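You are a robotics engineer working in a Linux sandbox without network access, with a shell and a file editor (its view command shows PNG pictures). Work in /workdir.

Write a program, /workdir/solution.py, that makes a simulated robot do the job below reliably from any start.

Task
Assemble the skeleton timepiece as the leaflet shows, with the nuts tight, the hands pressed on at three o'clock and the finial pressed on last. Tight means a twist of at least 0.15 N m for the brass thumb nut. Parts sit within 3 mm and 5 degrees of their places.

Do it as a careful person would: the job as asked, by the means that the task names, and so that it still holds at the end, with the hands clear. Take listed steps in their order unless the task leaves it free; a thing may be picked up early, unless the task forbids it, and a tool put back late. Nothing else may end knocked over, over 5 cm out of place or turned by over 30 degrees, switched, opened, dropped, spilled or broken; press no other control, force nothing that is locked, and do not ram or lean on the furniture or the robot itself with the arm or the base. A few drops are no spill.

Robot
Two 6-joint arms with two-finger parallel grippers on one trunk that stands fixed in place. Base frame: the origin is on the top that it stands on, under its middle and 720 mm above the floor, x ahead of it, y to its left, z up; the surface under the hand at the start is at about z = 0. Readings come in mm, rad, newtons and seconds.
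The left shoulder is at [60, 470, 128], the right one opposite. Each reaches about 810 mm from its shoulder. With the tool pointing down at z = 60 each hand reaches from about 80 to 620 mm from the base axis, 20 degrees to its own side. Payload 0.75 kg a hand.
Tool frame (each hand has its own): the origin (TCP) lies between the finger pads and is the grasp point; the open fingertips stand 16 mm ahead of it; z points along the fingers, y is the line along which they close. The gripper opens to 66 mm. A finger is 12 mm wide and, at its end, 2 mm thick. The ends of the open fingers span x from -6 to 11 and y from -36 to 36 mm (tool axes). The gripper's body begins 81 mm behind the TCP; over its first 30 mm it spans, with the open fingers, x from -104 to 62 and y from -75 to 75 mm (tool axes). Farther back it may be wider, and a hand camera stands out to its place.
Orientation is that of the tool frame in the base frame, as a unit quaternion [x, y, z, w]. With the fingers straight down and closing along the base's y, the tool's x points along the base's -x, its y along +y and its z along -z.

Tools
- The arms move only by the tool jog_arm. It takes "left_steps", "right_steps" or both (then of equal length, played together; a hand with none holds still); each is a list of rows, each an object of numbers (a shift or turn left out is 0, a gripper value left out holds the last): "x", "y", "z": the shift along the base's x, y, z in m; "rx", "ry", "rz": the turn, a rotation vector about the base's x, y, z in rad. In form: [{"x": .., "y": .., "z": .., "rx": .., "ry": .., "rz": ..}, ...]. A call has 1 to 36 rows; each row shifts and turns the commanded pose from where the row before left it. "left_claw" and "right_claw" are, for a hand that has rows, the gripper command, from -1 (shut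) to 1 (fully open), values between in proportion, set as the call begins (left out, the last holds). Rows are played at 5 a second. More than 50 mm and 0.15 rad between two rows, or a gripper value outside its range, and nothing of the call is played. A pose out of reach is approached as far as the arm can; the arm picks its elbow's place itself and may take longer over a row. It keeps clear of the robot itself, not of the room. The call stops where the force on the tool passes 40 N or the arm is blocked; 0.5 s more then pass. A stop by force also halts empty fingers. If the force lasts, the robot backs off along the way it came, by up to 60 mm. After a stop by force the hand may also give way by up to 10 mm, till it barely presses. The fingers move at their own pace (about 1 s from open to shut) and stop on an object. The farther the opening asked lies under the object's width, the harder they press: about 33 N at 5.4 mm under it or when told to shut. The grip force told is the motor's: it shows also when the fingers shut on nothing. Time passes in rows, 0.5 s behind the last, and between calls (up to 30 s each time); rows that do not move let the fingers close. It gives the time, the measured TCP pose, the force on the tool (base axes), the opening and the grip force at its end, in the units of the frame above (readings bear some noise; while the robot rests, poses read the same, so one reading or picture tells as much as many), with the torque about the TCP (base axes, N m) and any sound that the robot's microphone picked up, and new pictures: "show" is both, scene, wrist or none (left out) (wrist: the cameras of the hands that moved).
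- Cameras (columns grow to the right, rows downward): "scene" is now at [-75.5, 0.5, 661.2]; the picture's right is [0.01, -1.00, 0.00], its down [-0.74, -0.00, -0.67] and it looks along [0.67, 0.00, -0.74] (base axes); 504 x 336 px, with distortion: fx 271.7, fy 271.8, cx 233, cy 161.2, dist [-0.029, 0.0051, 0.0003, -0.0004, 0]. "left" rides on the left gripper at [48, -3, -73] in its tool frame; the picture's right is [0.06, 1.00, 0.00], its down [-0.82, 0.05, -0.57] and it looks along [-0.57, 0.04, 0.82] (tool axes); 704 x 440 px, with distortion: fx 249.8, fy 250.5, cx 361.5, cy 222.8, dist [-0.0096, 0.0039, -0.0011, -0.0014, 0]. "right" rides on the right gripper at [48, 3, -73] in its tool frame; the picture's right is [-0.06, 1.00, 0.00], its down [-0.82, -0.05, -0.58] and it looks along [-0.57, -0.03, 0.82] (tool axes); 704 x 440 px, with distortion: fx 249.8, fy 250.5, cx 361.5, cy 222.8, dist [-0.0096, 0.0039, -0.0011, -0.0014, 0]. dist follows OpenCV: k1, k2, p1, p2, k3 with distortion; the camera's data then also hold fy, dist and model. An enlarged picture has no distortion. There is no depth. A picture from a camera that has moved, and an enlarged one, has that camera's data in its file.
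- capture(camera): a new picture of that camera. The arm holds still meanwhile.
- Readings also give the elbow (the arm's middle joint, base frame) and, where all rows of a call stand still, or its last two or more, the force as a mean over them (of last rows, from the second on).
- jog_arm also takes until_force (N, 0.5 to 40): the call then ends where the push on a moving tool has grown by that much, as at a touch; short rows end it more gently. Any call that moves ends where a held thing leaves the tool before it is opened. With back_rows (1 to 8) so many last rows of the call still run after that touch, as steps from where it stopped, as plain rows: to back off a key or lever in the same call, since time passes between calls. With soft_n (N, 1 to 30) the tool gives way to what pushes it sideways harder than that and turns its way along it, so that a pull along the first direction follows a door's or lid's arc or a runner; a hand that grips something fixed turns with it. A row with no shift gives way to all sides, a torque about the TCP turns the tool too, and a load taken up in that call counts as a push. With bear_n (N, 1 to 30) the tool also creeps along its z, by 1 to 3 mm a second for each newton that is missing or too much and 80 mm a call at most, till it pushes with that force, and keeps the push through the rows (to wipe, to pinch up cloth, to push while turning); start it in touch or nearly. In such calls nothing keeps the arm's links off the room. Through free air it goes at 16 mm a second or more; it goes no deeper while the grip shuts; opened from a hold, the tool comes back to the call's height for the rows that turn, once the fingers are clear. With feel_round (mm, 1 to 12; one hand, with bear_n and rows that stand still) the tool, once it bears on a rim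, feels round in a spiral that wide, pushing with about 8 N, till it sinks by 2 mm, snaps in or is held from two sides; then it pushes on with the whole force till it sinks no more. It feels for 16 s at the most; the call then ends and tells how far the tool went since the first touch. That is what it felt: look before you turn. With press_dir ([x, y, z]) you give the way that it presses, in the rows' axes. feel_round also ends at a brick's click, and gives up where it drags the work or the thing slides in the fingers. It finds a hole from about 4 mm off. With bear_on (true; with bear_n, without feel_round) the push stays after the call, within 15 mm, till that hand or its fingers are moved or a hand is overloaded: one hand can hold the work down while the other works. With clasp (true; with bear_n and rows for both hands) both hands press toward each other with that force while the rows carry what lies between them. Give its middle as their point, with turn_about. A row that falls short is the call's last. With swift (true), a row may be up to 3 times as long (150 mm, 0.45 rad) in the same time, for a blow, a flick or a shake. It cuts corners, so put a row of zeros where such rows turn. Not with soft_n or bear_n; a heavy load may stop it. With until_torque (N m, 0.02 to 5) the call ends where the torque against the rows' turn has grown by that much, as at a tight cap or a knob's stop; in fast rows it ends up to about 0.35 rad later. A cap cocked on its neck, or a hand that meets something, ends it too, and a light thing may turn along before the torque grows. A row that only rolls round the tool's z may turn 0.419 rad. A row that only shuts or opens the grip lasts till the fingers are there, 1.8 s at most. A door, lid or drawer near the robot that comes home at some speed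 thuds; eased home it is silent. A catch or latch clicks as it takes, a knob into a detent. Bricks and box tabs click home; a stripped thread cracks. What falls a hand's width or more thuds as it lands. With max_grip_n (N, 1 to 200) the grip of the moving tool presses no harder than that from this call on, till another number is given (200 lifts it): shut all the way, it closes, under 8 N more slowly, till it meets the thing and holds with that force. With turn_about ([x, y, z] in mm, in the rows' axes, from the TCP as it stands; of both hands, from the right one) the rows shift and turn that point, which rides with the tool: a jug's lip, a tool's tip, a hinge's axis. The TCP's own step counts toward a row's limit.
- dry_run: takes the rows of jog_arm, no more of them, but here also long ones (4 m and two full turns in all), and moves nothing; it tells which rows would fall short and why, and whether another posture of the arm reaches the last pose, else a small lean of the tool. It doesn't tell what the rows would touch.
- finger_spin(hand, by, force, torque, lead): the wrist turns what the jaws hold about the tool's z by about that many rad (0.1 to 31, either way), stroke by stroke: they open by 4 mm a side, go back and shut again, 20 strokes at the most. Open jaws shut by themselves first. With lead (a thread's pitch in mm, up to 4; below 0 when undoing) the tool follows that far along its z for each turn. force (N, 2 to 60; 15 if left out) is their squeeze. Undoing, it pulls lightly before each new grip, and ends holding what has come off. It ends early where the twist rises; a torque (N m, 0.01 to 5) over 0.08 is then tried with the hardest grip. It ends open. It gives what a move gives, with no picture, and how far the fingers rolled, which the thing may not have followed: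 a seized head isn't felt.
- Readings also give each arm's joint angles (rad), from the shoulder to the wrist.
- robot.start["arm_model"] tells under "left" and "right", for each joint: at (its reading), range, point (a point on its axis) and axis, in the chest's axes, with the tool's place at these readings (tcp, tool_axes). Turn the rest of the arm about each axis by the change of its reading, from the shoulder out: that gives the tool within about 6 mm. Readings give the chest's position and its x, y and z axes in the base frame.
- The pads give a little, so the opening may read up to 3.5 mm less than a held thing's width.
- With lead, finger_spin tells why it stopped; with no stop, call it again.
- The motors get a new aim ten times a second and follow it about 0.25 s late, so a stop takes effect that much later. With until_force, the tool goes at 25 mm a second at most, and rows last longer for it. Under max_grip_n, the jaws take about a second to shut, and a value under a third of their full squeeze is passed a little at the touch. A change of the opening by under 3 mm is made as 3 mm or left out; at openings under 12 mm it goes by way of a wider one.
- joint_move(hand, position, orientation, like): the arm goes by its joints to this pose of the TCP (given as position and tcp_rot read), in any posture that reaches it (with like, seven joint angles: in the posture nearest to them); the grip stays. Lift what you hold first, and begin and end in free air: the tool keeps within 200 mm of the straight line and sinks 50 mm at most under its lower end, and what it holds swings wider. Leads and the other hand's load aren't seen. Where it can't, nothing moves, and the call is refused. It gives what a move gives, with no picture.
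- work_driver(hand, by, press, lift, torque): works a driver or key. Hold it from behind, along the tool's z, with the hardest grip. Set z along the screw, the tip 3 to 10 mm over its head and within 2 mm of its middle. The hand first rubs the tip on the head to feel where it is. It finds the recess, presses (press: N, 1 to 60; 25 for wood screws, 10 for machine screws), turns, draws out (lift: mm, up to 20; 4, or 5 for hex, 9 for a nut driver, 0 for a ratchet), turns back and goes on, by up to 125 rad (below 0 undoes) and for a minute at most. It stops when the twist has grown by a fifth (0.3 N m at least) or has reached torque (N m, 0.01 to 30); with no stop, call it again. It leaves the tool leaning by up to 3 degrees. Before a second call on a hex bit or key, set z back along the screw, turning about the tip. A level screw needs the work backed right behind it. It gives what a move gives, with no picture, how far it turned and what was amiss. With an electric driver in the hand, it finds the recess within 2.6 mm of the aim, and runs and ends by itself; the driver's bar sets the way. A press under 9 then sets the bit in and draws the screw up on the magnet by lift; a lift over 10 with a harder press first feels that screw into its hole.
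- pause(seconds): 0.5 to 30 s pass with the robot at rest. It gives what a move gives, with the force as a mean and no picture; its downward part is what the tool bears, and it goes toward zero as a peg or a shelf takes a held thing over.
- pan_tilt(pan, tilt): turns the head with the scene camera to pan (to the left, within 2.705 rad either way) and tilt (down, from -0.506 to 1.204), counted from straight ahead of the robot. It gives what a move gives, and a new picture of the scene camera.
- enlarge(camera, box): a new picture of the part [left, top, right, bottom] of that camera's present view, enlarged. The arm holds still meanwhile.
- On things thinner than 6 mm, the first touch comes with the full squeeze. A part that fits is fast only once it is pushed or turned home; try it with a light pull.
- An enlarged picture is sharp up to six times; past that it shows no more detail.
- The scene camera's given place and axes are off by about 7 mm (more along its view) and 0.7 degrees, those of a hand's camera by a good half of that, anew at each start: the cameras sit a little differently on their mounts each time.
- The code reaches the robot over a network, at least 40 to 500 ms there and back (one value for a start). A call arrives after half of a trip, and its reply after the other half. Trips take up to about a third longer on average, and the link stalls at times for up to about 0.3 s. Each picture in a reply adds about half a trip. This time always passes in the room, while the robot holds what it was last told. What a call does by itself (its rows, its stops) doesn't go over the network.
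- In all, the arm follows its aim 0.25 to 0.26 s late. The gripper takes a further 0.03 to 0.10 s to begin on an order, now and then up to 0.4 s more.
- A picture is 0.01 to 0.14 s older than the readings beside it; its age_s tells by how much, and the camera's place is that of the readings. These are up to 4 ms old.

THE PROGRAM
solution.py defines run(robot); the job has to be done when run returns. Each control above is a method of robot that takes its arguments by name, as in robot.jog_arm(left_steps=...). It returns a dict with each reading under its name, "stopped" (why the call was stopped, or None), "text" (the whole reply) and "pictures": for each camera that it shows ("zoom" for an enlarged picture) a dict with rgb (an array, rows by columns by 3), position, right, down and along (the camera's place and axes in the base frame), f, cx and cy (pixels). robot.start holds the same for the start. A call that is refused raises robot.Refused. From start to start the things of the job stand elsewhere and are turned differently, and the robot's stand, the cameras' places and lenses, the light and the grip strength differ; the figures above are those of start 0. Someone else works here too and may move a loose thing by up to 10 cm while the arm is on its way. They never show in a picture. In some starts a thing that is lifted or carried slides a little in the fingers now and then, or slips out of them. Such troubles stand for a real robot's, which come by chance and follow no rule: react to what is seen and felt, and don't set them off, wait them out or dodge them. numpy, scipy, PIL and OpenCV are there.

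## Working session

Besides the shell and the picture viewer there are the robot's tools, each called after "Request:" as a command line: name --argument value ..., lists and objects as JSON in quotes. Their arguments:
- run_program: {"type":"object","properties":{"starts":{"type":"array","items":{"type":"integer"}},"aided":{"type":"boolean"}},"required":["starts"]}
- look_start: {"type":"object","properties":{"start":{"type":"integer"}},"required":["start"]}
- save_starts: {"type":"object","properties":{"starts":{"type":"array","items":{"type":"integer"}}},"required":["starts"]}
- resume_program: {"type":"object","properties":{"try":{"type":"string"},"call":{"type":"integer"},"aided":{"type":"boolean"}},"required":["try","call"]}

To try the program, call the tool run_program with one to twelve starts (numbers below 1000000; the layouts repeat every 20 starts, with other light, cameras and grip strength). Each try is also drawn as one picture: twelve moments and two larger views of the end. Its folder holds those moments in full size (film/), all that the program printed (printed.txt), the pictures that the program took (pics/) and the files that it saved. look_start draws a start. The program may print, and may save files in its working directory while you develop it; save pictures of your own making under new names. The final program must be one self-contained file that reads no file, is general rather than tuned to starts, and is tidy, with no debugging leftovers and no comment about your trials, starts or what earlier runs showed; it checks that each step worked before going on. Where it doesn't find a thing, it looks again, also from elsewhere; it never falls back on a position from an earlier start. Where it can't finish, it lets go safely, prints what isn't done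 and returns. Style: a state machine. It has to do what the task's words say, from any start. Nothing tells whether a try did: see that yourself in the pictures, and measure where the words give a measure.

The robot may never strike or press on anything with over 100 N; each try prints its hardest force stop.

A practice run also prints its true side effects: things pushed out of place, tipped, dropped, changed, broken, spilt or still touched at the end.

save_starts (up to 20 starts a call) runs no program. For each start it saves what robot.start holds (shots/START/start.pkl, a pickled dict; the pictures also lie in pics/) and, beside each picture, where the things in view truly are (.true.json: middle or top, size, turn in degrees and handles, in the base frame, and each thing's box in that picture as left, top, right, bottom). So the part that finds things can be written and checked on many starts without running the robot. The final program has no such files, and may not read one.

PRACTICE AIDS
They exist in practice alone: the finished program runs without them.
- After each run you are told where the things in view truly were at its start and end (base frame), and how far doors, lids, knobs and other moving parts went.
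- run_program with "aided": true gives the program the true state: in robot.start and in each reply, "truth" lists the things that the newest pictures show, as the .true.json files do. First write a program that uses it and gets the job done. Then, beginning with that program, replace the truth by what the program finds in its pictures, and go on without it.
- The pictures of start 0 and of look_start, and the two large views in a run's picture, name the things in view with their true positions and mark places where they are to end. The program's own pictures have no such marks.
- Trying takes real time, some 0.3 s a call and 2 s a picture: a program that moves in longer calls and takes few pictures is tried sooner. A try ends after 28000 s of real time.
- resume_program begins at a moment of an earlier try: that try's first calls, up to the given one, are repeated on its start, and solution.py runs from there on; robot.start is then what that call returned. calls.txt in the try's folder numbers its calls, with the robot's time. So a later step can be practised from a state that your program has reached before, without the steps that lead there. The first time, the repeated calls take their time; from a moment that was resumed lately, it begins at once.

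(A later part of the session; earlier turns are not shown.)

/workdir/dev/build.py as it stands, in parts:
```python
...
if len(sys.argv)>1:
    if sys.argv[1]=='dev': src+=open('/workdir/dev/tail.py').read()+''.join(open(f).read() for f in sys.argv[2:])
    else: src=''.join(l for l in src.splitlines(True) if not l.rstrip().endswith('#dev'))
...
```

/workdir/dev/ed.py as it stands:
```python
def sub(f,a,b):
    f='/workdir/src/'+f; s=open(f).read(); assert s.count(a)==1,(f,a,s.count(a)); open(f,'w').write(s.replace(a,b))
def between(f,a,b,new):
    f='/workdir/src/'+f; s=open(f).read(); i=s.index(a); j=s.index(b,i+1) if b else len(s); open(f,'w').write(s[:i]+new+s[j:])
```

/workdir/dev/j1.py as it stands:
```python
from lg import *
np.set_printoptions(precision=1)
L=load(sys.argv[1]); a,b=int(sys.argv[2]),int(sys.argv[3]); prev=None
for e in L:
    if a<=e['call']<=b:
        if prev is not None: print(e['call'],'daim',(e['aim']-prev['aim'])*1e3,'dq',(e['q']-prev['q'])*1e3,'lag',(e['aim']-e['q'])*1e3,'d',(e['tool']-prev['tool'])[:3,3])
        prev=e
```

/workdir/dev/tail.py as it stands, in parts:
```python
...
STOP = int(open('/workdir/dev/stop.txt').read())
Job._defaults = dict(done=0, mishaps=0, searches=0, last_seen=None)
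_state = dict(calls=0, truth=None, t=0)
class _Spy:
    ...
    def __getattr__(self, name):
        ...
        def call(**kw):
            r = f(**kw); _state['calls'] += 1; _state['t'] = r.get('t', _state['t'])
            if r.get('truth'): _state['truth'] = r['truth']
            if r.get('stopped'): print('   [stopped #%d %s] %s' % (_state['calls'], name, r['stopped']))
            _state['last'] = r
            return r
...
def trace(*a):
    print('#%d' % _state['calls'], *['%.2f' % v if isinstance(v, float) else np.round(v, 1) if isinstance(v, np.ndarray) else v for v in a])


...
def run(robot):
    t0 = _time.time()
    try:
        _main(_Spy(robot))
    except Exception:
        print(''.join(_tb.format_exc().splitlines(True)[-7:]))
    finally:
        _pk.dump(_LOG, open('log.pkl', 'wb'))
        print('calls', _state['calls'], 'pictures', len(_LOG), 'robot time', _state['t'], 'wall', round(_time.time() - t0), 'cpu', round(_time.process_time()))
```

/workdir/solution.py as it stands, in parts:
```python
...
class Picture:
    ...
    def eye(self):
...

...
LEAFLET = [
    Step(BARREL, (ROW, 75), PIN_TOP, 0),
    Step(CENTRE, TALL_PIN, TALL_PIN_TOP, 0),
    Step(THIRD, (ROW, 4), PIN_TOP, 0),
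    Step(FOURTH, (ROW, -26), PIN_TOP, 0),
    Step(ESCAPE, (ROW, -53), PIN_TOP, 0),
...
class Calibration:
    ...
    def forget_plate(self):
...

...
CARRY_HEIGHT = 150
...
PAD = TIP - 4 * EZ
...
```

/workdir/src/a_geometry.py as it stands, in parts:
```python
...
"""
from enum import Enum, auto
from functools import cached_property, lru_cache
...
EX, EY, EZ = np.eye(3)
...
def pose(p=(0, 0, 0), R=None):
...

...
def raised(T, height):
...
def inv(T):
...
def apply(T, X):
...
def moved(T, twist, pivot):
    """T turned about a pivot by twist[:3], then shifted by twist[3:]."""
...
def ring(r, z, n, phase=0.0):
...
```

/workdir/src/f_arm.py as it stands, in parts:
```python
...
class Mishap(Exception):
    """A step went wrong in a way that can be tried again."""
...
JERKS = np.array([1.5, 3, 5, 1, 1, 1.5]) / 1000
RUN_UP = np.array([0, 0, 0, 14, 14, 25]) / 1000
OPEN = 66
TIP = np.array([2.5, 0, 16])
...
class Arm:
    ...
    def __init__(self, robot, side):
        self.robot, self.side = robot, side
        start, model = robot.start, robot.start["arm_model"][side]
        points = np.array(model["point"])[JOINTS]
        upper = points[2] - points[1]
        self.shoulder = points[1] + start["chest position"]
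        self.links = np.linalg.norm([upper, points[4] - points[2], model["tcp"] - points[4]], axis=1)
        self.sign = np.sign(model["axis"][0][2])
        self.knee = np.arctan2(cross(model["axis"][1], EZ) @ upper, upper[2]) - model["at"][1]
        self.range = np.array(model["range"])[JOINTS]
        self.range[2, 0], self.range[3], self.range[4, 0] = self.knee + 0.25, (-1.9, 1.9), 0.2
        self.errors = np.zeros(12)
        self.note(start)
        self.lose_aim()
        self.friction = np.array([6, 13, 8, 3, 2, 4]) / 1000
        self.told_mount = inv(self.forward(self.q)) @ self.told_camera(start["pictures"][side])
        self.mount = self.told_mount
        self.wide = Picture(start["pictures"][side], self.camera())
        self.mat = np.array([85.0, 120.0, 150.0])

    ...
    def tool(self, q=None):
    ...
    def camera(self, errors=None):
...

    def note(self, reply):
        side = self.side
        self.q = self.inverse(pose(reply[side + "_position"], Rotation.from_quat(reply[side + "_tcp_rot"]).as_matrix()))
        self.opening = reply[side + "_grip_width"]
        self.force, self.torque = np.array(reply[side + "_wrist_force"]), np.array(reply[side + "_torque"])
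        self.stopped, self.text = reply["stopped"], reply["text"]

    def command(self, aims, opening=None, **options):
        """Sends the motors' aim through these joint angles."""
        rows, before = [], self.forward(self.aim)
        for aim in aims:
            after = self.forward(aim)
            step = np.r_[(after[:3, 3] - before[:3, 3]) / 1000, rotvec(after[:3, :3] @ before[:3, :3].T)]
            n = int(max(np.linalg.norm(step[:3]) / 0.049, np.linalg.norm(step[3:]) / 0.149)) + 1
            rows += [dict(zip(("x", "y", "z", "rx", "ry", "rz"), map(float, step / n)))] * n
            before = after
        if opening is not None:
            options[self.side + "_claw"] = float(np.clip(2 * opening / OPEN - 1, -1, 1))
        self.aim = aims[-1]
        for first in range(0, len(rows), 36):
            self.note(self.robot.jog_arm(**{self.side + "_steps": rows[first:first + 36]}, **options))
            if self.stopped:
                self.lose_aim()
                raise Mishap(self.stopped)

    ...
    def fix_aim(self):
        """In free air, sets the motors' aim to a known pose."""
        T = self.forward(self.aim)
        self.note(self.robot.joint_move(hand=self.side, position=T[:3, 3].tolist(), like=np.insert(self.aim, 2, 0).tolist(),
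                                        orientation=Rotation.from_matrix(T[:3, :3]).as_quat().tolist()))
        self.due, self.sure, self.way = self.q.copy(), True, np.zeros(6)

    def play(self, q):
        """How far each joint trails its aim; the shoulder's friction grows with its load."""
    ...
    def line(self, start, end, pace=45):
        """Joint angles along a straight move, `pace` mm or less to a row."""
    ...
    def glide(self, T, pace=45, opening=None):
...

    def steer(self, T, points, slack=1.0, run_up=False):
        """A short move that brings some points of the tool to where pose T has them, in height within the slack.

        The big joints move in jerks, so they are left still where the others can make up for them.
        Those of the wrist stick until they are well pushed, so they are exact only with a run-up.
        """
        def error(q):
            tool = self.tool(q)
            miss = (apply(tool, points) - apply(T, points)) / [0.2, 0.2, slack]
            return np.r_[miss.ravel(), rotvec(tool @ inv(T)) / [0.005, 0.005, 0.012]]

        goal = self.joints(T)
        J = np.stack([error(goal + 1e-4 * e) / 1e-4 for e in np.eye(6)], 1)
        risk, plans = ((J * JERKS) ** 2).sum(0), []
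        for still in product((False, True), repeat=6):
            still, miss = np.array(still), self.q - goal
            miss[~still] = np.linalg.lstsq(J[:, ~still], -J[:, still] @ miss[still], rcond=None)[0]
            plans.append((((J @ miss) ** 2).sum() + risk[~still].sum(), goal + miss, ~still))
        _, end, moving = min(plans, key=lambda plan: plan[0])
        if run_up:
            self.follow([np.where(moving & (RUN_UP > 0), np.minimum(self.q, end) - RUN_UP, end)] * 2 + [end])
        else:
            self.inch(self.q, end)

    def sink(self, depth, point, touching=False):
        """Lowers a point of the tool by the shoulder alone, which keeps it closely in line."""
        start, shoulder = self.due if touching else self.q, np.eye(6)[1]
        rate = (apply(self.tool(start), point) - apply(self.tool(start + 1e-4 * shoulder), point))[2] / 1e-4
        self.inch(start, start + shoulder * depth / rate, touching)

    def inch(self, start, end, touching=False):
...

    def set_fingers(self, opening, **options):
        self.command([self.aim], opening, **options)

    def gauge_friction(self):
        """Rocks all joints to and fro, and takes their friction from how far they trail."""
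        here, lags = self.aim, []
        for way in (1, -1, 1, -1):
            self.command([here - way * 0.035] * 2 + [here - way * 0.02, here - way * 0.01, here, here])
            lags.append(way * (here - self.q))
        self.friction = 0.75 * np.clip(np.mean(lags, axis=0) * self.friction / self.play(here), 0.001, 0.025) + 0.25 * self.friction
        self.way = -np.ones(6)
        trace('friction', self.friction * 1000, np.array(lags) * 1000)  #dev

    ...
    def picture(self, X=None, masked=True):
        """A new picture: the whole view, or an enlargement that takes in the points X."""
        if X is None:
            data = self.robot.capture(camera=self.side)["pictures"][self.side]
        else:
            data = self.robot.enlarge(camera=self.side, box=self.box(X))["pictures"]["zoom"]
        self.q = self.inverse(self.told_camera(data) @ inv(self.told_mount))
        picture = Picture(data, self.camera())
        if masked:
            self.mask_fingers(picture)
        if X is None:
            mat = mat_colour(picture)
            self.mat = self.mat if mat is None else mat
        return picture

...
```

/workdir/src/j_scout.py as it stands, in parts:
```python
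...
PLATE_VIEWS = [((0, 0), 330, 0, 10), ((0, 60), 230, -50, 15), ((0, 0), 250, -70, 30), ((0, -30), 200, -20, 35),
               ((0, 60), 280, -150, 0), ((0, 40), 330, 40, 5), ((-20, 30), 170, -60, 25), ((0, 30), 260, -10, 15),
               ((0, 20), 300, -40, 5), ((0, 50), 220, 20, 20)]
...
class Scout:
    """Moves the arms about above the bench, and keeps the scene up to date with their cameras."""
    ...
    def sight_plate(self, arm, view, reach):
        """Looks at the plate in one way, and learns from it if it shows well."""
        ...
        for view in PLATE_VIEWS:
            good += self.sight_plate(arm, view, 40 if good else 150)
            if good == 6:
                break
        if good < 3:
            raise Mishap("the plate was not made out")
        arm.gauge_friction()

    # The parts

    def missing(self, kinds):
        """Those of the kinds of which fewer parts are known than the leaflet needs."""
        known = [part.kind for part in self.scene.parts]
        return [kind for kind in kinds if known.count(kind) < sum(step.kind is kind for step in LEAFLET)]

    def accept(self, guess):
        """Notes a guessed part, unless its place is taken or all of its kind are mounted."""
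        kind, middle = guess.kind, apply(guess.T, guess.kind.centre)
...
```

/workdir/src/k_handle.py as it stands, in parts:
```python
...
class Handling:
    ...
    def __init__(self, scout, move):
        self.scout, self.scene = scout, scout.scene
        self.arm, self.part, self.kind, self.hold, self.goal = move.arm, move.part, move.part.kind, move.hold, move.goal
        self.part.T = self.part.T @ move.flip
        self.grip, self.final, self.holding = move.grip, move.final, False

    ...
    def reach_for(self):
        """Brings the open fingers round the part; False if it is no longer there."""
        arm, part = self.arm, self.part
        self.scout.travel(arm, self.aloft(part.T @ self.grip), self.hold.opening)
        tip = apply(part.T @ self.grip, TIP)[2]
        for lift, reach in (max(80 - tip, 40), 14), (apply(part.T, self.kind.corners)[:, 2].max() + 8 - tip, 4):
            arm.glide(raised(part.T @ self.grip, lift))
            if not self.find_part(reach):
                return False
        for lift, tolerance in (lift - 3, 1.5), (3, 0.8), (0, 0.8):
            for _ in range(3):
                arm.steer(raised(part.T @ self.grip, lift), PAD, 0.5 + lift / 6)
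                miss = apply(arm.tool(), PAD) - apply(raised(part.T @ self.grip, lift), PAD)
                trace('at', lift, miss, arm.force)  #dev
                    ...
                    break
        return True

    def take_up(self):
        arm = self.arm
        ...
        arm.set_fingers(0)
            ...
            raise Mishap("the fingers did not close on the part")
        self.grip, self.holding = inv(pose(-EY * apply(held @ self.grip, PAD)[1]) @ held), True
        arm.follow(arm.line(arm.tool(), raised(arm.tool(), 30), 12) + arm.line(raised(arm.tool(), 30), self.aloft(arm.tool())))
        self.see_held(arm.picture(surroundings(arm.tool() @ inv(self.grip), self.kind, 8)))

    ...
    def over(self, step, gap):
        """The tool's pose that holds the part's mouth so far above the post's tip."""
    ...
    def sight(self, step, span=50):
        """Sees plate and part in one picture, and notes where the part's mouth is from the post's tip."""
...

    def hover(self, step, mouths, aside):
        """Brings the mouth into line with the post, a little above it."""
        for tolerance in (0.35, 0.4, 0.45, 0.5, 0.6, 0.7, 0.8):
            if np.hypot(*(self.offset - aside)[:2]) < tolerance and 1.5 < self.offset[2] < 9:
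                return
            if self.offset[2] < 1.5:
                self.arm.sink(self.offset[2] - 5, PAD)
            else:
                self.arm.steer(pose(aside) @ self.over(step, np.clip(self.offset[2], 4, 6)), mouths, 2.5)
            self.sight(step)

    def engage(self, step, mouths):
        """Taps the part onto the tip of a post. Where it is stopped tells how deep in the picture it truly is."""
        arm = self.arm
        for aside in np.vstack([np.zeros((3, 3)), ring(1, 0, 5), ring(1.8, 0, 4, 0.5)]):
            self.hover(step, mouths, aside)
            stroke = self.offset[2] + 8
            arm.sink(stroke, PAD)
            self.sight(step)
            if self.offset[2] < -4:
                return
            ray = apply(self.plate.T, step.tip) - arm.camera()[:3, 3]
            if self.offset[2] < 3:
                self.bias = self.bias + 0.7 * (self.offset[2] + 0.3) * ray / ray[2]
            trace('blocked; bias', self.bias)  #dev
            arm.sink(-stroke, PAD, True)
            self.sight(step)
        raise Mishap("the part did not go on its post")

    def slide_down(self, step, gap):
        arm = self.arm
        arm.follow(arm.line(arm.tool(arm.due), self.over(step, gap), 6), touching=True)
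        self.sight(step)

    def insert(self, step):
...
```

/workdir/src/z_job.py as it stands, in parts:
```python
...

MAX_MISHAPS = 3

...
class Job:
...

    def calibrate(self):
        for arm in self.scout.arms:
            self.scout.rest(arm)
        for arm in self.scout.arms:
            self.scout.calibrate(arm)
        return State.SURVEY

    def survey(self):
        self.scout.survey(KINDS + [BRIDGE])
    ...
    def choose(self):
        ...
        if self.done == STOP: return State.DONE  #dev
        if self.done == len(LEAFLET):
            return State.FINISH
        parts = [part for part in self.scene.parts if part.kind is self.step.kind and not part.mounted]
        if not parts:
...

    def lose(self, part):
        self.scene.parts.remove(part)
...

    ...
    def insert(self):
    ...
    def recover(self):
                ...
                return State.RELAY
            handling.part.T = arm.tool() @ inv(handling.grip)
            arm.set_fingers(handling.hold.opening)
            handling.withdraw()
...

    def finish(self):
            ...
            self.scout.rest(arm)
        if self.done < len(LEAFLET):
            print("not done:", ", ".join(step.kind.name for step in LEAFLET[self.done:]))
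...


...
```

```bash
cd /workdir
cd dev; python - <<'E'
from ed import *
sub('f_arm.py','RUN_UP = np.array([0, 0, 0, 14, 14, 25]) / 1000\n','')
sub('f_arm.py','slack=1.0, run_up=False):','slack=1.0, gain=1.0):')
sub('f_arm.py','''        Those of the wrist stick until they are well pushed, so they are exact only with a run-up.
''','')
between('f_arm.py','            plans.append((((J @ miss)','    def sink(','''            plans.append((((J @ miss) ** 2).sum() + risk[~still].sum(), goal + miss))
        self.inch(self.q, self.q + gain * (min(plans, key=lambda plan: plan[0])[1] - self.q))

''')
sub('f_arm.py','''    def set_fingers(''','''    def stir(self, size=1.0):
        """Circles the fingertips in a widening spiral, pressing down a little harder."""
        s = np.linspace(0, 1, 19)[1:]
        radius, phase = size * (0.35 + 0.65 * s), 6 * np.pi * s
        shifts = np.c_[0 * s, 0.005 * s, 0 * s, 0.022 * radius * np.sin(phase), 0.014 * radius * np.cos(phase), 0 * s]
        rest = shifts[-1] * np.eye(6)[1]
        self.due = self.due + rest
        self.command(list(self.aim + shifts) + [self.aim + rest])

    def set_fingers(''')
sub('f_arm.py','[6, 13, 8, 3, 2, 4]','[6, 13, 9, 2, 2.5, 4.5]')
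sub('f_arm.py','''        self.friction = 0.75 * np.clip(np.mean(lags, axis=0) * self.friction / self.play(here), 0.001, 0.025) + 0.25 * self.friction
''','''        found = np.clip(np.mean(lags, axis=0) * self.friction / self.play(here), 0.001, 0.025)
        self.friction = self.friction + [0.75, 0.75, 0.35, 0.5, 0.3, 0.6] * (found - self.friction)
''')
sub('f_arm.py',"self.friction * 1000, np.array(lags) * 1000)","self.friction * 1000)")
sub('f_arm.py','''    def note(self''','''    def ask(self, control, **arguments):
        try:
            return getattr(self.robot, control)(**arguments)
        except self.robot.Refused as refusal:
            raise Mishap(f"{control} was refused: {refusal}") from refusal

    def note(self''')
sub('f_arm.py','self.robot.jog_arm(**{','self.ask("jog_arm", **{')
sub('f_arm.py','''self.robot.joint_move(hand=self.side, position=T[:3, 3].tolist(), like=np.insert(self.aim, 2, 0).tolist(),
                                        orientation''','''self.ask("joint_move", hand=self.side, position=T[:3, 3].tolist(), like=np.insert(self.aim, 2, 0).tolist(),
                           orientation''')
sub('f_arm.py','self.robot.capture(camera','self.ask("capture", camera')
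sub('f_arm.py','self.robot.enlarge(camera','self.ask("enlarge", camera')
between('k_handle.py','        for lift, tolerance in (lift - 3','    def take_up','''        for lift, tolerance in (lift - 3, 1.5), (2, 1.5), (0, 1.1):
            T = raised(part.T @ self.grip, lift)
            for gain in (1, 0.7, 0.6, 0.6):
                miss = apply(arm.tool(), PAD) - apply(T, PAD)
                if np.hypot(*miss[:2]) < tolerance and abs(miss[2]) < 1.1 + lift / 2:
                    break
                arm.steer(T, PAD, 0.4 + lift / 6, gain)
        return True

''')
between('k_handle.py','    def hover(','    def slide_down','''    def hover(self, step, mouths, aside):
        """Brings the mouth into line with the post, a little above it."""
        for tolerance, gain in zip((0.5, 0.6, 0.7, 0.8, 1, 1.2, 1.5), (1, 0.7, 0.6, 0.6, 0.6, 0.6, 0.6)):
            if not 1.5 < self.offset[2] < 11:
                self.arm.sink(self.offset[2] - 6, PAD)
            elif np.hypot(*(self.offset - aside)[:2]) > tolerance:
                self.arm.steer(pose(aside) @ self.over(step, np.clip(self.offset[2], 4, 8)), mouths, 2.5, gain)
            else:
                return
            self.sight(step)

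    def engage(self, step, mouths):
        """Taps the part onto the tip of a post. Where it is stopped tells how deep in the picture it truly is."""
        arm = self.arm
        for aside in np.vstack([np.zeros((3, 3)), ring(1.3, 0, 4)]):
            self.hover(step, mouths, aside)
            stroke = self.offset[2] + 9
            arm.sink(stroke, PAD)
            self.sight(step)
            if self.offset[2] > -3.5:
                trace('stir')  #dev
                arm.stir()
                self.sight(step)
            if self.offset[2] < -3.5:
                return
            ray = apply(self.plate.T, step.tip) - arm.camera()[:3, 3]
            if self.offset[2] < 3:
                self.bias = self.bias + 0.7 * (self.offset[2] + 0.3) * ray / ray[2]
            trace('blocked; bias', self.bias)  #dev
            arm.sink(-17, PAD, True)
            self.sight(step)
        raise Mishap("the part did not go on its post")

''')
sub('j_scout.py','''    # The parts
''','''    def locate_plate(self):
        """Finds the plate anew, in case it was moved."""
        self.calibration.forget_plate()
        seen = 0
        for view, arm in product(PLATE_VIEWS[:4], self.arms):
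            seen += self.sight_plate(arm, view, 30 if seen else 120)
            if seen == 2:
                return
        raise Mishap("the plate was not made out")

    # The parts
''')
between('z_job.py','MAX_MISHAPS = 3','    def calibrate','''MAX_MISHAPS = 5


class State(Enum):
    CALIBRATE = auto()
    SURVEY = auto()
    CHOOSE = auto()
    LOCATE = auto()
    SEARCH = auto()
    PICK = auto()
    RELAY = auto()
    ALIGN = auto()
    INSERT = auto()
    SCREW = auto()
    PRESS = auto()
    CHECK = auto()
    RECOVER = auto()
    FINISH = auto()
    DONE = auto()


class Job:
    """The state machine. The method of each state does its work and gives the next state."""

    def __init__(self, robot):
        self.scout = Scout(robot)
        self.scene = self.scout.scene
        self.done = self.mishaps = self.searches = 0
        self.handling = self.last_seen = None
        self.plate_in_doubt = False

    def run(self, state=State.CALIBRATE):
        while state is not State.DONE:
            try:
                state = getattr(self, state.name.lower())()
            except Mishap as mishap:
                print(f"{self.step.kind.name}, {state.name.lower()}: {mishap}")
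                self.mishaps += 1
                self.plate_in_doubt |= state in (State.ALIGN, State.INSERT, State.CHECK)
                if self.mishaps > MAX_MISHAPS + 3:
                    state = State.FINISH
                elif state not in (State.CALIBRATE, State.SURVEY):
                    state = State.RECOVER

    @property
    def step(self):
        return LEAFLET[self.done]

''')
sub('z_job.py','''        if self.done == len(LEAFLET):
            return State.FINISH
''','''        if self.done == len(LEAFLET) or self.mishaps > MAX_MISHAPS:
            return State.FINISH
        if self.plate_in_doubt:
            return State.LOCATE
''')
sub('z_job.py','''    def lose(''','''    def locate(self):
        self.scout.locate_plate()
        self.plate_in_doubt = False
        return State.CHOOSE

    def lose(''')
sub('z_job.py','''            handling.part.T = arm.tool() @ inv(handling.grip)
''','''            if handling.lifted:
                handling.part.T = arm.tool() @ inv(handling.grip)
''')
sub('k_handle.py','self.grip, self.final, self.holding = move.grip, move.final, False','self.grip, self.final = move.grip, move.final\n        self.holding = self.lifted = False')
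sub('k_handle.py','''        self.grip, self.holding = inv(pose(-EY * apply(held @ self.grip, PAD)[1]) @ held), True
''','''        self.grip = inv(pose(-EY * apply(held @ self.grip, PAD)[1]) @ held)
        self.holding = self.lifted = True
''')
between('z_job.py','''        for arm in self.scout.arms:
            self.scout.rest(arm)
        if self.done <''','        if self.done <','''        for arm in self.scout.arms:
            with suppress(Mishap):
                arm.set_fingers(OPEN)
                arm.glide(raised(arm.tool(), max(CARRY_HEIGHT - apply(arm.tool(), TIP)[2], 0)))
            with suppress(Mishap):
                self.scout.rest(arm)
''')
sub('a_geometry.py','from enum import','from contextlib import suppress\nfrom enum import')
E
cd ..; sed -i "s/Job._defaults = dict(done=0,/Job._defaults = dict(plate_in_doubt=False, done=0,/" dev/tail.py
python - <<'E'
s=open('/workdir/dev/tail.py').read()
s=s.replace("""    print('#%d' % _state['calls'], *['%.2f' % v if isinstance(v, float) else np.round(v, 1) if isinstance(v, np.ndarray) else v for v in a])""","""    line = ' '.join(map(str, ['#%d' % _state['calls']] + ['%.2f' % v if isinstance(v, float) else np.round(v, 1) if isinstance(v, np.ndarray) else v for v in a]))
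    open('trace.txt', 'a').write(' '.join(line.split()).replace('[ ', '[') + '\\n')


def print(*a):
    import builtins
    trace('!!', *a); builtins.print('#%d' % _state['calls'], *[str(v)[:400] for v in a])""")
s=s.replace("print('   [stopped #%d %s] %s' % (_state['calls'], name, r['stopped']))","trace('!! stopped', name, r['stopped'][:150])")
s=s.replace("print(''.join(_tb.format_exc().splitlines(True)[-7:]))","[print(l) for l in _tb.format_exc().splitlines()[-7:]]")
open('/workdir/dev/tail.py','w').write(s)
E
echo 11 > dev/stop.txt; python dev/build.py dev; python -m pyflakes solution.py 2>/dev/null | head; python -c "import solution"
```

```text
(no output)
```

Request:
run_program --starts '[3,6,7,4,13]' --aided true

```text
start 3: the program ran to its end; ended at 672 s after 534 calls; force stops 0; side effects: none; picture: runs/024_start3/film.png
truly, at the start (base frame, mm): mainspring barrel middle [521.0, 343.0, 32.0], turned 81.0 degrees; center wheel middle [361.0, 331.0, 32.0], turned -102.0 degrees; third wheel middle [440.0, 265.0, 32.0], turned -180.0 degrees; fourth wheel middle [468.0, 183.0, 32.0], turned 139.0 degrees; escape wheel middle [234.0, 163.0, 32.0], turned -163.0 degrees; pallet anchor middle [346.0, 191.0, 32.0], turned 37.0 degrees; brass pillar middle [306.0, 335.0, 33.0], turned -90.0 degrees; brass pillar middle [211.0, 112.0, 33.0], turned 12.0 degrees; bridge bar middle [281.0, 0.0, 24.0], turned -90.0 degrees; clock face middle [412.0, -378.0, 18.0], turned 155.0 degrees; bell stem middle [448.0, -209.0, 35.0], turned 77.0 degrees; steel bell middle [481.0, -270.0, 20.0], turned -90.0 degrees; brass thumb nut middle [326.0, -190.0, 17.0], turned -90.0 degrees; brass thumb nut middle [326.0, -260.0, 17.0], turned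 -90.0 degrees; brass thumb nut middle [316.0, -330.0, 17.0], turned -90.0 degrees; short hour pointer middle [366.0, -209.0, 15.0], turned 63.0 degrees
truly, at the end (base frame, mm): mainspring barrel middle [396.0, 74.0, 58.0], turned 11.0 degrees; center wheel middle [396.0, 37.0, 58.0], turned -118.0 degrees; third wheel middle [396.0, 3.0, 58.0], turned -24.0 degrees; fourth wheel middle [396.0, -27.0, 58.0], turned 100.0 degrees; escape wheel middle [396.0, -53.0, 58.0], turned 0.0 degrees; pallet anchor middle [396.0, -72.0, 58.0], turned -90.0 degrees; brass pillar middle [396.0, -105.0, 59.0], turned -76.0 degrees; brass pillar middle [396.0, 118.0, 59.0], turned 148.0 degrees; bridge bar middle [396.0, 7.0, 93.0], turned -90.0 degrees; clock face middle [412.0, -379.0, 18.0], turned 155.0 degrees; bell stem middle [456.0, -50.0, 61.0], turned 71.0 degrees; steel bell middle [456.0, -51.0, 78.0], turned -52.0 degrees; brass thumb nut middle [326.0, -190.0, 17.0], turned -90.0 degrees; brass thumb nut middle [326.0, -260.0, 17.0], turned -90.0 degrees; brass thumb nut middle [316.0, -330.0, 17.0], turned -90.0 degrees; short hour pointer middle [366.0, -209.0, 15.0], turned 63.0 degrees
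#534 calls 534 pictures 210 robot time 672.3 wall 1246 cpu 122

start 6: the program ran to its end; ended at 635 s after 511 calls; force stops 0; side effects: none; picture: runs/024_start6/film.png
truly, at the start (base frame, mm): mainspring barrel middle [530.0, 326.0, 32.0], turned 106.0 degrees; center wheel middle [371.0, 242.0, 32.0], turned -146.0 degrees; third wheel middle [476.0, 250.0, 32.0], turned -90.0 degrees; fourth wheel middle [487.0, 189.0, 32.0], turned 16.0 degrees; pallet anchor middle [358.0, 170.0, 32.0], turned 93.0 degrees; brass pillar middle [306.0, 335.0, 33.0], turned -90.0 degrees; brass pillar middle [296.0, 265.0, 33.0], turned -90.0 degrees; bridge bar middle [281.0, 0.0, 24.0], turned -90.0 degrees; clock face middle [415.0, -375.0, 18.0], turned 98.0 degrees; bell stem middle [465.0, -164.0, 35.0], turned 21.0 degrees; steel bell middle [481.0, -270.0, 20.0], turned -90.0 degrees; brass thumb nut middle [319.0, -144.0, 17.0], turned 10.0 degrees; brass thumb nut middle [326.0, -260.0, 17.0], turned -90.0 degrees; brass thumb nut middle [316.0, -330.0, 17.0], turned -90.0 degrees; short hour pointer middle [502.0, -166.0, 15.0], turned -78.0 degrees; brass finial middle [480.0, -322.0, 17.0], turned 89.0 degrees
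truly, at the end (base frame, mm): mainspring barrel middle [396.0, 74.0, 58.0], turned 33.0 degrees; center wheel middle [397.0, 38.0, 58.0], turned -163.0 degrees; third wheel middle [396.0, 4.0, 58.0], turned -159.0 degrees; fourth wheel middle [396.0, -27.0, 58.0], turned -14.0 degrees; escape wheel middle [396.0, -53.0, 58.0], turned 53.0 degrees; pallet anchor middle [396.0, -73.0, 58.0], turned -90.0 degrees; brass pillar middle [396.0, -106.0, 59.0], turned -39.0 degrees; brass pillar middle [396.0, 118.0, 59.0], turned 28.0 degrees; bridge bar middle [396.0, 7.0, 93.0], turned -90.0 degrees; clock face middle [415.0, -375.0, 18.0], turned 98.0 degrees; bell stem middle [456.0, -51.0, 61.0], turned -3.0 degrees; steel bell middle [456.0, -51.0, 78.0], turned 20.0 degrees; brass thumb nut middle [319.0, -144.0, 17.0], turned 10.0 degrees; brass thumb nut middle [326.0, -260.0, 17.0], turned -90.0 degrees; brass thumb nut middle [316.0, -330.0, 17.0], turned -90.0 degrees; long minute pointer middle [513.0, -409.0, 5.0], turned 167.0 degrees
#511 calls 511 pictures 194 robot time 634.5 wall 1173 cpu 145

start 7: the program ran to its end; ended at 895 s after 548 calls; force stops 0; side effects: none; picture: runs/024_start7/film.png
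truly, at the start (base frame, mm): mainspring barrel middle [493.0, 383.0, 32.0], turned -44.0 degrees; center wheel middle [386.0, 335.0, 32.0], turned -90.0 degrees; third wheel middle [476.0, 250.0, 32.0], turned -90.0 degrees; fourth wheel middle [389.0, 172.0, 32.0], turned 75.0 degrees; escape wheel middle [227.0, 1.0, 32.0], turned 27.0 degrees; pallet anchor middle [331.0, 197.0, 32.0], turned -90.0 degrees; brass pillar middle [328.0, 331.0, 33.0], turned 8.0 degrees; brass pillar middle [280.0, 162.0, 33.0], turned 60.0 degrees; bridge bar middle [281.0, 0.0, 24.0], turned -90.0 degrees; clock face middle [391.0, -239.0, 18.0], turned -69.0 degrees; bell stem middle [473.0, -219.0, 35.0], turned -22.0 degrees; steel bell middle [481.0, -270.0, 20.0], turned -90.0 degrees; brass thumb nut middle [232.0, -145.0, 17.0], turned 130.0 degrees; brass thumb nut middle [326.0, -260.0, 17.0], turned -90.0 degrees; brass thumb nut middle [316.0, -330.0, 17.0], turned -90.0 degrees; short hour pointer middle [499.0, -176.0, 15.0], turned 91.0 degrees
truly, at the end (base frame, mm): mainspring barrel middle [396.0, 75.0, 58.0], turned -110.0 degrees; center wheel middle [396.0, 39.0, 58.0], turned -119.0 degrees; third wheel middle [396.0, 4.0, 58.0], turned -159.0 degrees; fourth wheel middle [396.0, -25.0, 58.0], turned 52.0 degrees; escape wheel middle [396.0, -52.0, 58.0], turned 18.0 degrees; pallet anchor middle [397.0, -74.0, 58.0], turned -97.0 degrees; brass pillar middle [396.0, 119.0, 59.0], turned 119.0 degrees; brass pillar middle [397.0, -106.0, 59.0], turned 124.0 degrees; bridge bar middle [396.0, 7.0, 93.0], turned -90.0 degrees; clock face middle [391.0, -239.0, 18.0], turned -69.0 degrees; bell stem middle [456.0, -49.0, 61.0], turned 27.0 degrees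; steel bell middle [456.0, -50.0, 78.0], turned -34.0 degrees; brass thumb nut middle [232.0, -145.0, 17.0], turned 130.0 degrees; brass thumb nut middle [326.0, -260.0, 17.0], turned -90.0 degrees; brass thumb nut middle [316.0, -330.0, 17.0], turned -90.0 degrees; short hour pointer middle [499.0, -175.0, 15.0], turned 91.0 degrees
#548 calls 548 pictures 214 robot time 894.4 wall 1661 cpu 149

start 4: the program ran to its end; ended at 278 s after 152 calls; force stops 0; side effects: none; picture: runs/024_start4/film.png
truly, at the start (base frame, mm): mainspring barrel middle [540.0, 312.0, 30.0], turned -147.0 degrees; center wheel middle [386.0, 285.0, 32.0], turned -90.0 degrees; third wheel middle [476.0, 200.0, 32.0], turned -90.0 degrees; fourth wheel middle [430.0, 121.0, 32.0], turned 92.0 degrees; escape wheel middle [223.0, 48.0, 32.0], turned 79.0 degrees; pallet anchor middle [331.0, 147.0, 32.0], turned -90.0 degrees; brass pillar middle [254.0, 373.0, 8.0], turned 1.0 degrees; brass pillar middle [261.0, 114.0, 33.0], turned -135.0 degrees; bridge bar middle [281.0, -50.0, 24.0], turned -90.0 degrees; clock face middle [372.0, -453.0, 12.0], turned 161.0 degrees; bell stem middle [511.0, -222.0, 35.0], turned -58.0 degrees; steel bell middle [487.0, -352.0, 20.0], turned 45.0 degrees; brass thumb nut middle [307.0, -217.0, 17.0], turned 57.0 degrees; brass thumb nut middle [334.0, -340.0, 17.0], turned 130.0 degrees; brass thumb nut middle [316.0, -380.0, 17.0], turned -90.0 degrees; short hour pointer middle [419.0, -212.0, 15.0], turned -134.0 degrees
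truly, at the end (base frame, mm): mainspring barrel middle [540.0, 313.0, 30.0], turned -146.0 degrees; center wheel middle [386.0, 285.0, 32.0], turned -90.0 degrees; third wheel middle [476.0, 200.0, 32.0], turned -90.0 degrees; fourth wheel middle [430.0, 121.0, 32.0], turned 92.0 degrees; escape wheel middle [223.0, 48.0, 32.0], turned 79.0 degrees; brass pillar middle [254.0, 373.0, 8.0], turned 1.0 degrees; brass pillar middle [261.0, 114.0, 33.0], turned -135.0 degrees; bridge bar middle [281.0, -50.0, 24.0], turned -90.0 degrees; clock face middle [372.0, -453.0, 12.0], turned 161.0 degrees; bell stem middle [511.0, -222.0, 35.0], turned -58.0 degrees; steel bell middle [487.0, -352.0, 20.0], turned 45.0 degrees; brass thumb nut middle [307.0, -217.0, 17.0], turned 57.0 degrees; brass thumb nut middle [334.0, -340.0, 17.0], turned 130.0 degrees; brass thumb nut middle [316.0, -380.0, 17.0], turned -90.0 degrees; brass finial middle [510.0, -412.0, 17.0], turned 172.0 degrees; timepiece leaflet middle [640.0, -335.0, 133.0], turned -90.0 degrees
#148 mainspring barrel, pick: the way is out of reach
#148 mainspring barrel, recover: the way is out of reach
#148 mainspring barrel, recover: the way is out of reach
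#148 mainspring barrel, recover: the way is out of reach
#148 mainspring barrel, recover: the way is out of reach
#148 mainspring barrel, recover: the way is out of reach
#148 mainspring barrel, recover: the way is out of reach
#148 mainspring barrel, recover: the way is out of reach
#148 mainspring barrel, recover: the way is out of reach
#152 not done: mainspring barrel, center wheel, third wheel, fourth wheel, escape wheel, pallet anchor, bell stem, brass pillar, brass pillar, steel bell, bridge bar, brass thumb nut, brass thumb nut, brass thumb nut, clock face, hour hand, minute hand, finial
#152 calls 152 pictures 69 robot time 278.1 wall 425 cpu 109

start 13: the program ran to its end; ended at 814 s after 558 calls; force stops 0; side effects: none; picture: runs/024_start13/film.png
truly, at the start (base frame, mm): mainspring barrel middle [543.0, 368.0, 29.0], turned 54.0 degrees; center wheel middle [377.0, 408.0, 20.0], turned 168.0 degrees; third wheel middle [492.0, 266.0, 32.0], turned -67.0 degrees; fourth wheel middle [411.0, 190.0, 32.0], turned -90.0 degrees; escape wheel middle [366.0, 255.0, 32.0], turned -90.0 degrees; pallet anchor middle [340.0, 202.0, 32.0], turned 54.0 degrees; brass pillar middle [330.0, 318.0, 33.0], turned 133.0 degrees; bridge bar middle [281.0, 0.0, 24.0], turned -90.0 degrees; clock face middle [418.0, -400.0, 12.0], turned 128.0 degrees; bell stem middle [373.0, -187.0, 35.0], turned -152.0 degrees; steel bell middle [501.0, -389.0, 20.0], turned -1.0 degrees; brass thumb nut middle [241.0, -175.0, 17.0], turned -134.0 degrees; brass thumb nut middle [326.0, -260.0, 17.0], turned -90.0 degrees; brass thumb nut middle [316.0, -330.0, 17.0], turned -90.0 degrees; short hour pointer middle [416.0, -175.0, 15.0], turned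 -152.0 degrees; timepiece back plate middle [418.0, 0.0, 68.0], turned -90.0 degrees
truly, at the end (base frame, mm): mainspring barrel middle [396.0, 75.0, 58.0], turned 15.0 degrees; center wheel middle [395.0, 39.0, 58.0], turned -38.0 degrees; third wheel middle [396.0, 5.0, 58.0], turned -116.0 degrees; fourth wheel middle [396.0, -26.0, 58.0], turned -126.0 degrees; escape wheel middle [395.0, -52.0, 58.0], turned -128.0 degrees; pallet anchor middle [397.0, -73.0, 60.0], turned -97.0 degrees; brass pillar middle [396.0, 118.0, 59.0], turned -122.0 degrees; brass pillar middle [396.0, -105.0, 59.0], turned -59.0 degrees; bridge bar middle [395.0, 7.0, 93.0], turned -90.0 degrees; clock face middle [418.0, -400.0, 12.0], turned 128.0 degrees; bell stem middle [455.0, -50.0, 61.0], turned -165.0 degrees; steel bell middle [456.0, -49.0, 78.0], turned 39.0 degrees; brass thumb nut middle [241.0, -175.0, 17.0], turned -134.0 degrees; brass thumb nut middle [326.0, -260.0, 17.0], turned -90.0 degrees; brass thumb nut middle [316.0, -330.0, 17.0], turned -90.0 degrees; short hour pointer middle [416.0, -174.0, 15.0], turned -152.0 degrees
#424 brass pillar, pick: the way is out of reach
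#558 calls 558 pictures 215 robot time 813.8 wall 1454 cpu 144
```

```bash
cd /workdir
for s in 3 6 7 13; do echo "--- $s"; awk '/==/{if(n)print l, "calls",substr($1,2)-c, "stir",st,"blocked",b; l=$3" "$4" "$5" "$6" "$7" "$8" "$9" "$10" "$11; c=substr($1,2); st=0;b=0;n=1} /stir/{st++} /blocked/{b++} END{print l, "stir",st,"blocked",b}' runs/024_start$s/trace.txt; done; sed -n '/== bridge/,$p' runs/024_start3/trace.txt | cut -c1-140
```

```text
--- 3
mainspring barrel left final cost 0.14 pitch 0 h calls 35 stir 0 blocked 0
center wheel left final cost 0.35 pitch 10 h calls 40 stir 1 blocked 1
third wheel left final cost 1.37 pitch -10 h calls 37 stir 0 blocked 0
fourth wheel left final cost 2.29 pitch 20 h calls 32 stir 0 blocked 0
escape wheel left final cost 4.01 pitch -20 h calls 25 stir 0 blocked 0
pallet anchor left final cost 5.64 pitch 30 h calls 47 stir 1 blocked 1
bell stem right final cost 0.90 pitch 10 h calls 29 stir 0 blocked 0
brass pillar left final cost 1.08 pitch -10 h calls 30 stir 0 blocked 0
brass pillar left relay cost 0.92 pitch -10 h calls 20 stir 0 blocked 0
brass pillar right final cost 0.87 pitch -10 h calls 30 stir 0 blocked 0
steel bell right final cost 5.43 pitch 20 h calls 28 stir 0 blocked 0
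bridge bar left final cost 2.84 pitch 20 h stir 0 blocked 0
--- 6
mainspring barrel left final cost 0.17 pitch 0 h calls 37 stir 0 blocked 0
center wheel left final cost 0.35 pitch 10 h calls 25 stir 0 blocked 0
third wheel left final cost 0.94 pitch 10 h calls 27 stir 0 blocked 0
fourth wheel left final cost 2.27 pitch 20 h calls 29 stir 0 blocked 0
escape wheel left final cost 3.46 pitch 20 h calls 29 stir 1 blocked 0
pallet anchor left final cost 6.77 pitch 30 h calls 33 stir 0 blocked 0
bell stem right final cost 0.45 pitch 10 h calls 27 stir 1 blocked 0
brass pillar left final cost 1.09 pitch -10 h calls 48 stir 1 blocked 1
brass pillar left relay cost 0.99 pitch -10 h calls 18 stir 0 blocked 0
brass pillar right final cost 0.89 pitch -10 h calls 29 stir 0 blocked 0
steel bell right final cost 5.68 pitch -10 h calls 24 stir 0 blocked 0
bridge bar left final cost 2.65 pitch 10 h stir 0 blocked 0
--- 7
mainspring barrel left final cost 0.12 pitch 0 h calls 24 stir 0 blocked 0
center wheel left final cost 0.35 pitch 10 h calls 25 stir 0 blocked 0
third wheel left final cost 1.08 pitch 10 h calls 40 stir 0 blocked 0
fourth wheel left final cost 2.27 pitch 20 h calls 38 stir 0 blocked 0
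escape wheel right final cost 2.24 pitch 0 h calls 37 stir 0 blocked 0
pallet anchor left final cost 5.35 pitch 30 h calls 72 stir 2 blocked 2
bell stem right final cost 0.80 pitch 10 h calls 32 stir 1 blocked 0
brass pillar left final cost 1.09 pitch -10 h calls 34 stir 0 blocked 0
brass pillar right final cost 6.02 pitch -40 h calls 31 stir 0 blocked 0
steel bell right final cost 6.22 pitch -10 h calls 29 stir 0 blocked 0
bridge bar left final cost 2.80 pitch 20 h stir 0 blocked 0
--- 13
mainspring barrel left final cost 0.29 pitch 10 h calls 33 stir 0 blocked 0
center wheel left final cost 1.48 pitch 20 h calls 33 stir 0 blocked 0
third wheel left final cost 0.89 pitch 10 h calls 33 stir 0 blocked 0
fourth wheel left final cost 2.25 pitch 20 h calls 36 stir 1 blocked 0
escape wheel left final cost 3.52 pitch 20 h calls 39 stir 1 blocked 0
pallet anchor left final cost 5.43 pitch 30 h calls 30 stir 1 blocked 0
bell stem right final cost 0.69 pitch 10 h calls 34 stir 0 blocked 0
brass pillar left final cost 1.10 pitch -10 h calls 32 stir 0 blocked 0
brass pillar right final cost 12.26 pitch 60 h calls 20 stir 0 blocked 0
brass pillar right final cost 5.62 pitch -40 h calls 31 stir 0 blocked 0
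steel bell right final cost 5.73 pitch 20 h calls 25 stir 0 blocked 0
bridge bar left final cost 2.54 pitch 10 h stir 2 blocked 1
#476 == bridge bar left final cost 2.84 pitch 20 h 3.00
#480 find 0.92 [287.4 0.5 20.7] [2.9 2.2 1.1] 0.44
#482 find 0.86 [287.1 -0.8 20.1] [-0.3 -1.3 -0.7] 0.28
#487 shut 19.90 20 [-1.2 0.5 0.6] [1.1 -0.7 3. ]
#489 held 0.84 pad [1.3 0.7 0.7] turn [0.5 -0.1 0.4] opening 19.60
#492 held 0.85 pad [1. -0. -0.4] turn [0.1 -0.2 -0. ] opening 19.60
#492 plate 0.79 91 [0.7 -1.4 -1. ] [-0.2 0. -0.3]
#492 offset [-5.8 -3.4 23.6] tilt [-0.1 0.1 -0.3] [-9.6 12.6 -6.5]
#494 held 0.61 pad [0.1 0.2 -0.3] turn [-0. 0.5 -0.1] opening 19.60
#494 offset [1.7 -1.7 8.9] tilt [0.7 0.4 -0.3] [0.2 -0.8 0.4]
#496 held 0.60 pad [1.5 -0.1 0.1] turn [0. 0.9 0.2] opening 19.60
#496 offset [1.5 2.2 11.3] tilt [2.3 0.3 -0.7] [7.6 -8.7 -4.1]
#498 held 0.56 pad [-1.8 -0. 1. ] turn [0. -0.1 -0.1] opening 19.60
#498 offset [0.7 -0.2 5.9] tilt [2.7 0.9 -0.8] [-10. 12.7 -5.7]
#500 held 0.67 pad [1.7 -0.1 -0.6] turn [-0. 0.7 0.2] opening 19.60
#500 offset [-0.1 1.5 4.7] tilt [1.9 -0.1 0.1] [12.1 -14. -1.7]
#502 held 0.61 pad [0.8 -0. -0.3] turn [0.1 -0.1 -0. ] opening 19.60
#502 offset [-0.3 2. 7.4] tilt [1.7 -0.1 0.3] [0. -0.1 -7.6]
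#504 held 0.64 pad [-2.2 0. 0.9] turn [-0.1 0.1 0. ] opening 19.60
#504 offset [0.4 -2.3 9.4] tilt [1.3 -0.3 0.4] [2.4 -1.9 -7.5]
#506 held 0.60 pad [0.3 0. -0.3] turn [-0. -0.3 -0.1] opening 19.60
#506 offset [-0.6 -1. 13.2] tilt [0.4 0.3 -0.1] [4.4 -7.4 -4.9]
#508 held 0.63 pad [-0. 0. -0.1] turn [0. -0.2 -0. ] opening 19.60
#508 offset [0.1 -1.1 8.8] tilt [0.6 0.6 -0.1] [-8.2 8.5 -5.5]
#510 held 0.70 pad [0.7 0. -0.8] turn [-0. -1.3 -0.1] opening 19.60
#510 offset [0.8 -1.2 -5.2] tilt [0. 1.3 0.1] [0.3 0.4 -0.9]
#512 held 0.89 pad [-0.5 -0. 0.1] turn [0.1 -0.3 -0. ] opening 19.60
#512 offset [0.6 -1.5 4. ] tilt [-0.3 0.3 0.1] [11.6 -13.5 -2.6]
#514 held 0.88 pad [-0.5 -0. 0.2] turn [0.4 0.1 -0.1] opening 19.60
#514 offset [0.7 -0.3 2.4] tilt [0.3 0.4 -0.1] [2.2 -2.6 -5.5]
#516 offset [-0.2 -1.1 6.1] tilt [-0.1 0.8 0. ] [8.5 -11.8 -4.5]
#518 offset [-0.6 -0.8 6. ] tilt [0. 1. -0.] [2.4 -2.8 -5.8]
#520 offset [-0.9 -1. 8.6] tilt [-0. 0.5 -0.2] [11.9 -15. -3.2]
#522 offset [-1.2 -0.7 9.4] tilt [-0. 0.5 -0.3] [-3.8 4.8 -8.2]
#524 offset [-1.3 -0.8 9.5] tilt [-0.1 0.5 -0.3] [-4.7 4.1 -8.7]
#526 offset [-1.4 -0.9 9.7] tilt [0.1 0.6 -0.4] [-4.6 5.3 -7.7]
#528 offset [-0.4 -0.8 -7.5] tilt [1. 1.2 -0.3] [0.7 -1.4 0.6]
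#530 offset [-0.4 -0.8 -10.3] tilt [0.4 -0.9 -0.2] [8.3 -11.5 2.5]
#533 check 0.89 [0.1 -0.3 8.2] [0.2 -0.1 -0.2]
#534 !! calls 534 pictures 210 robot time 672.30 wall 1246 cpu 122
```

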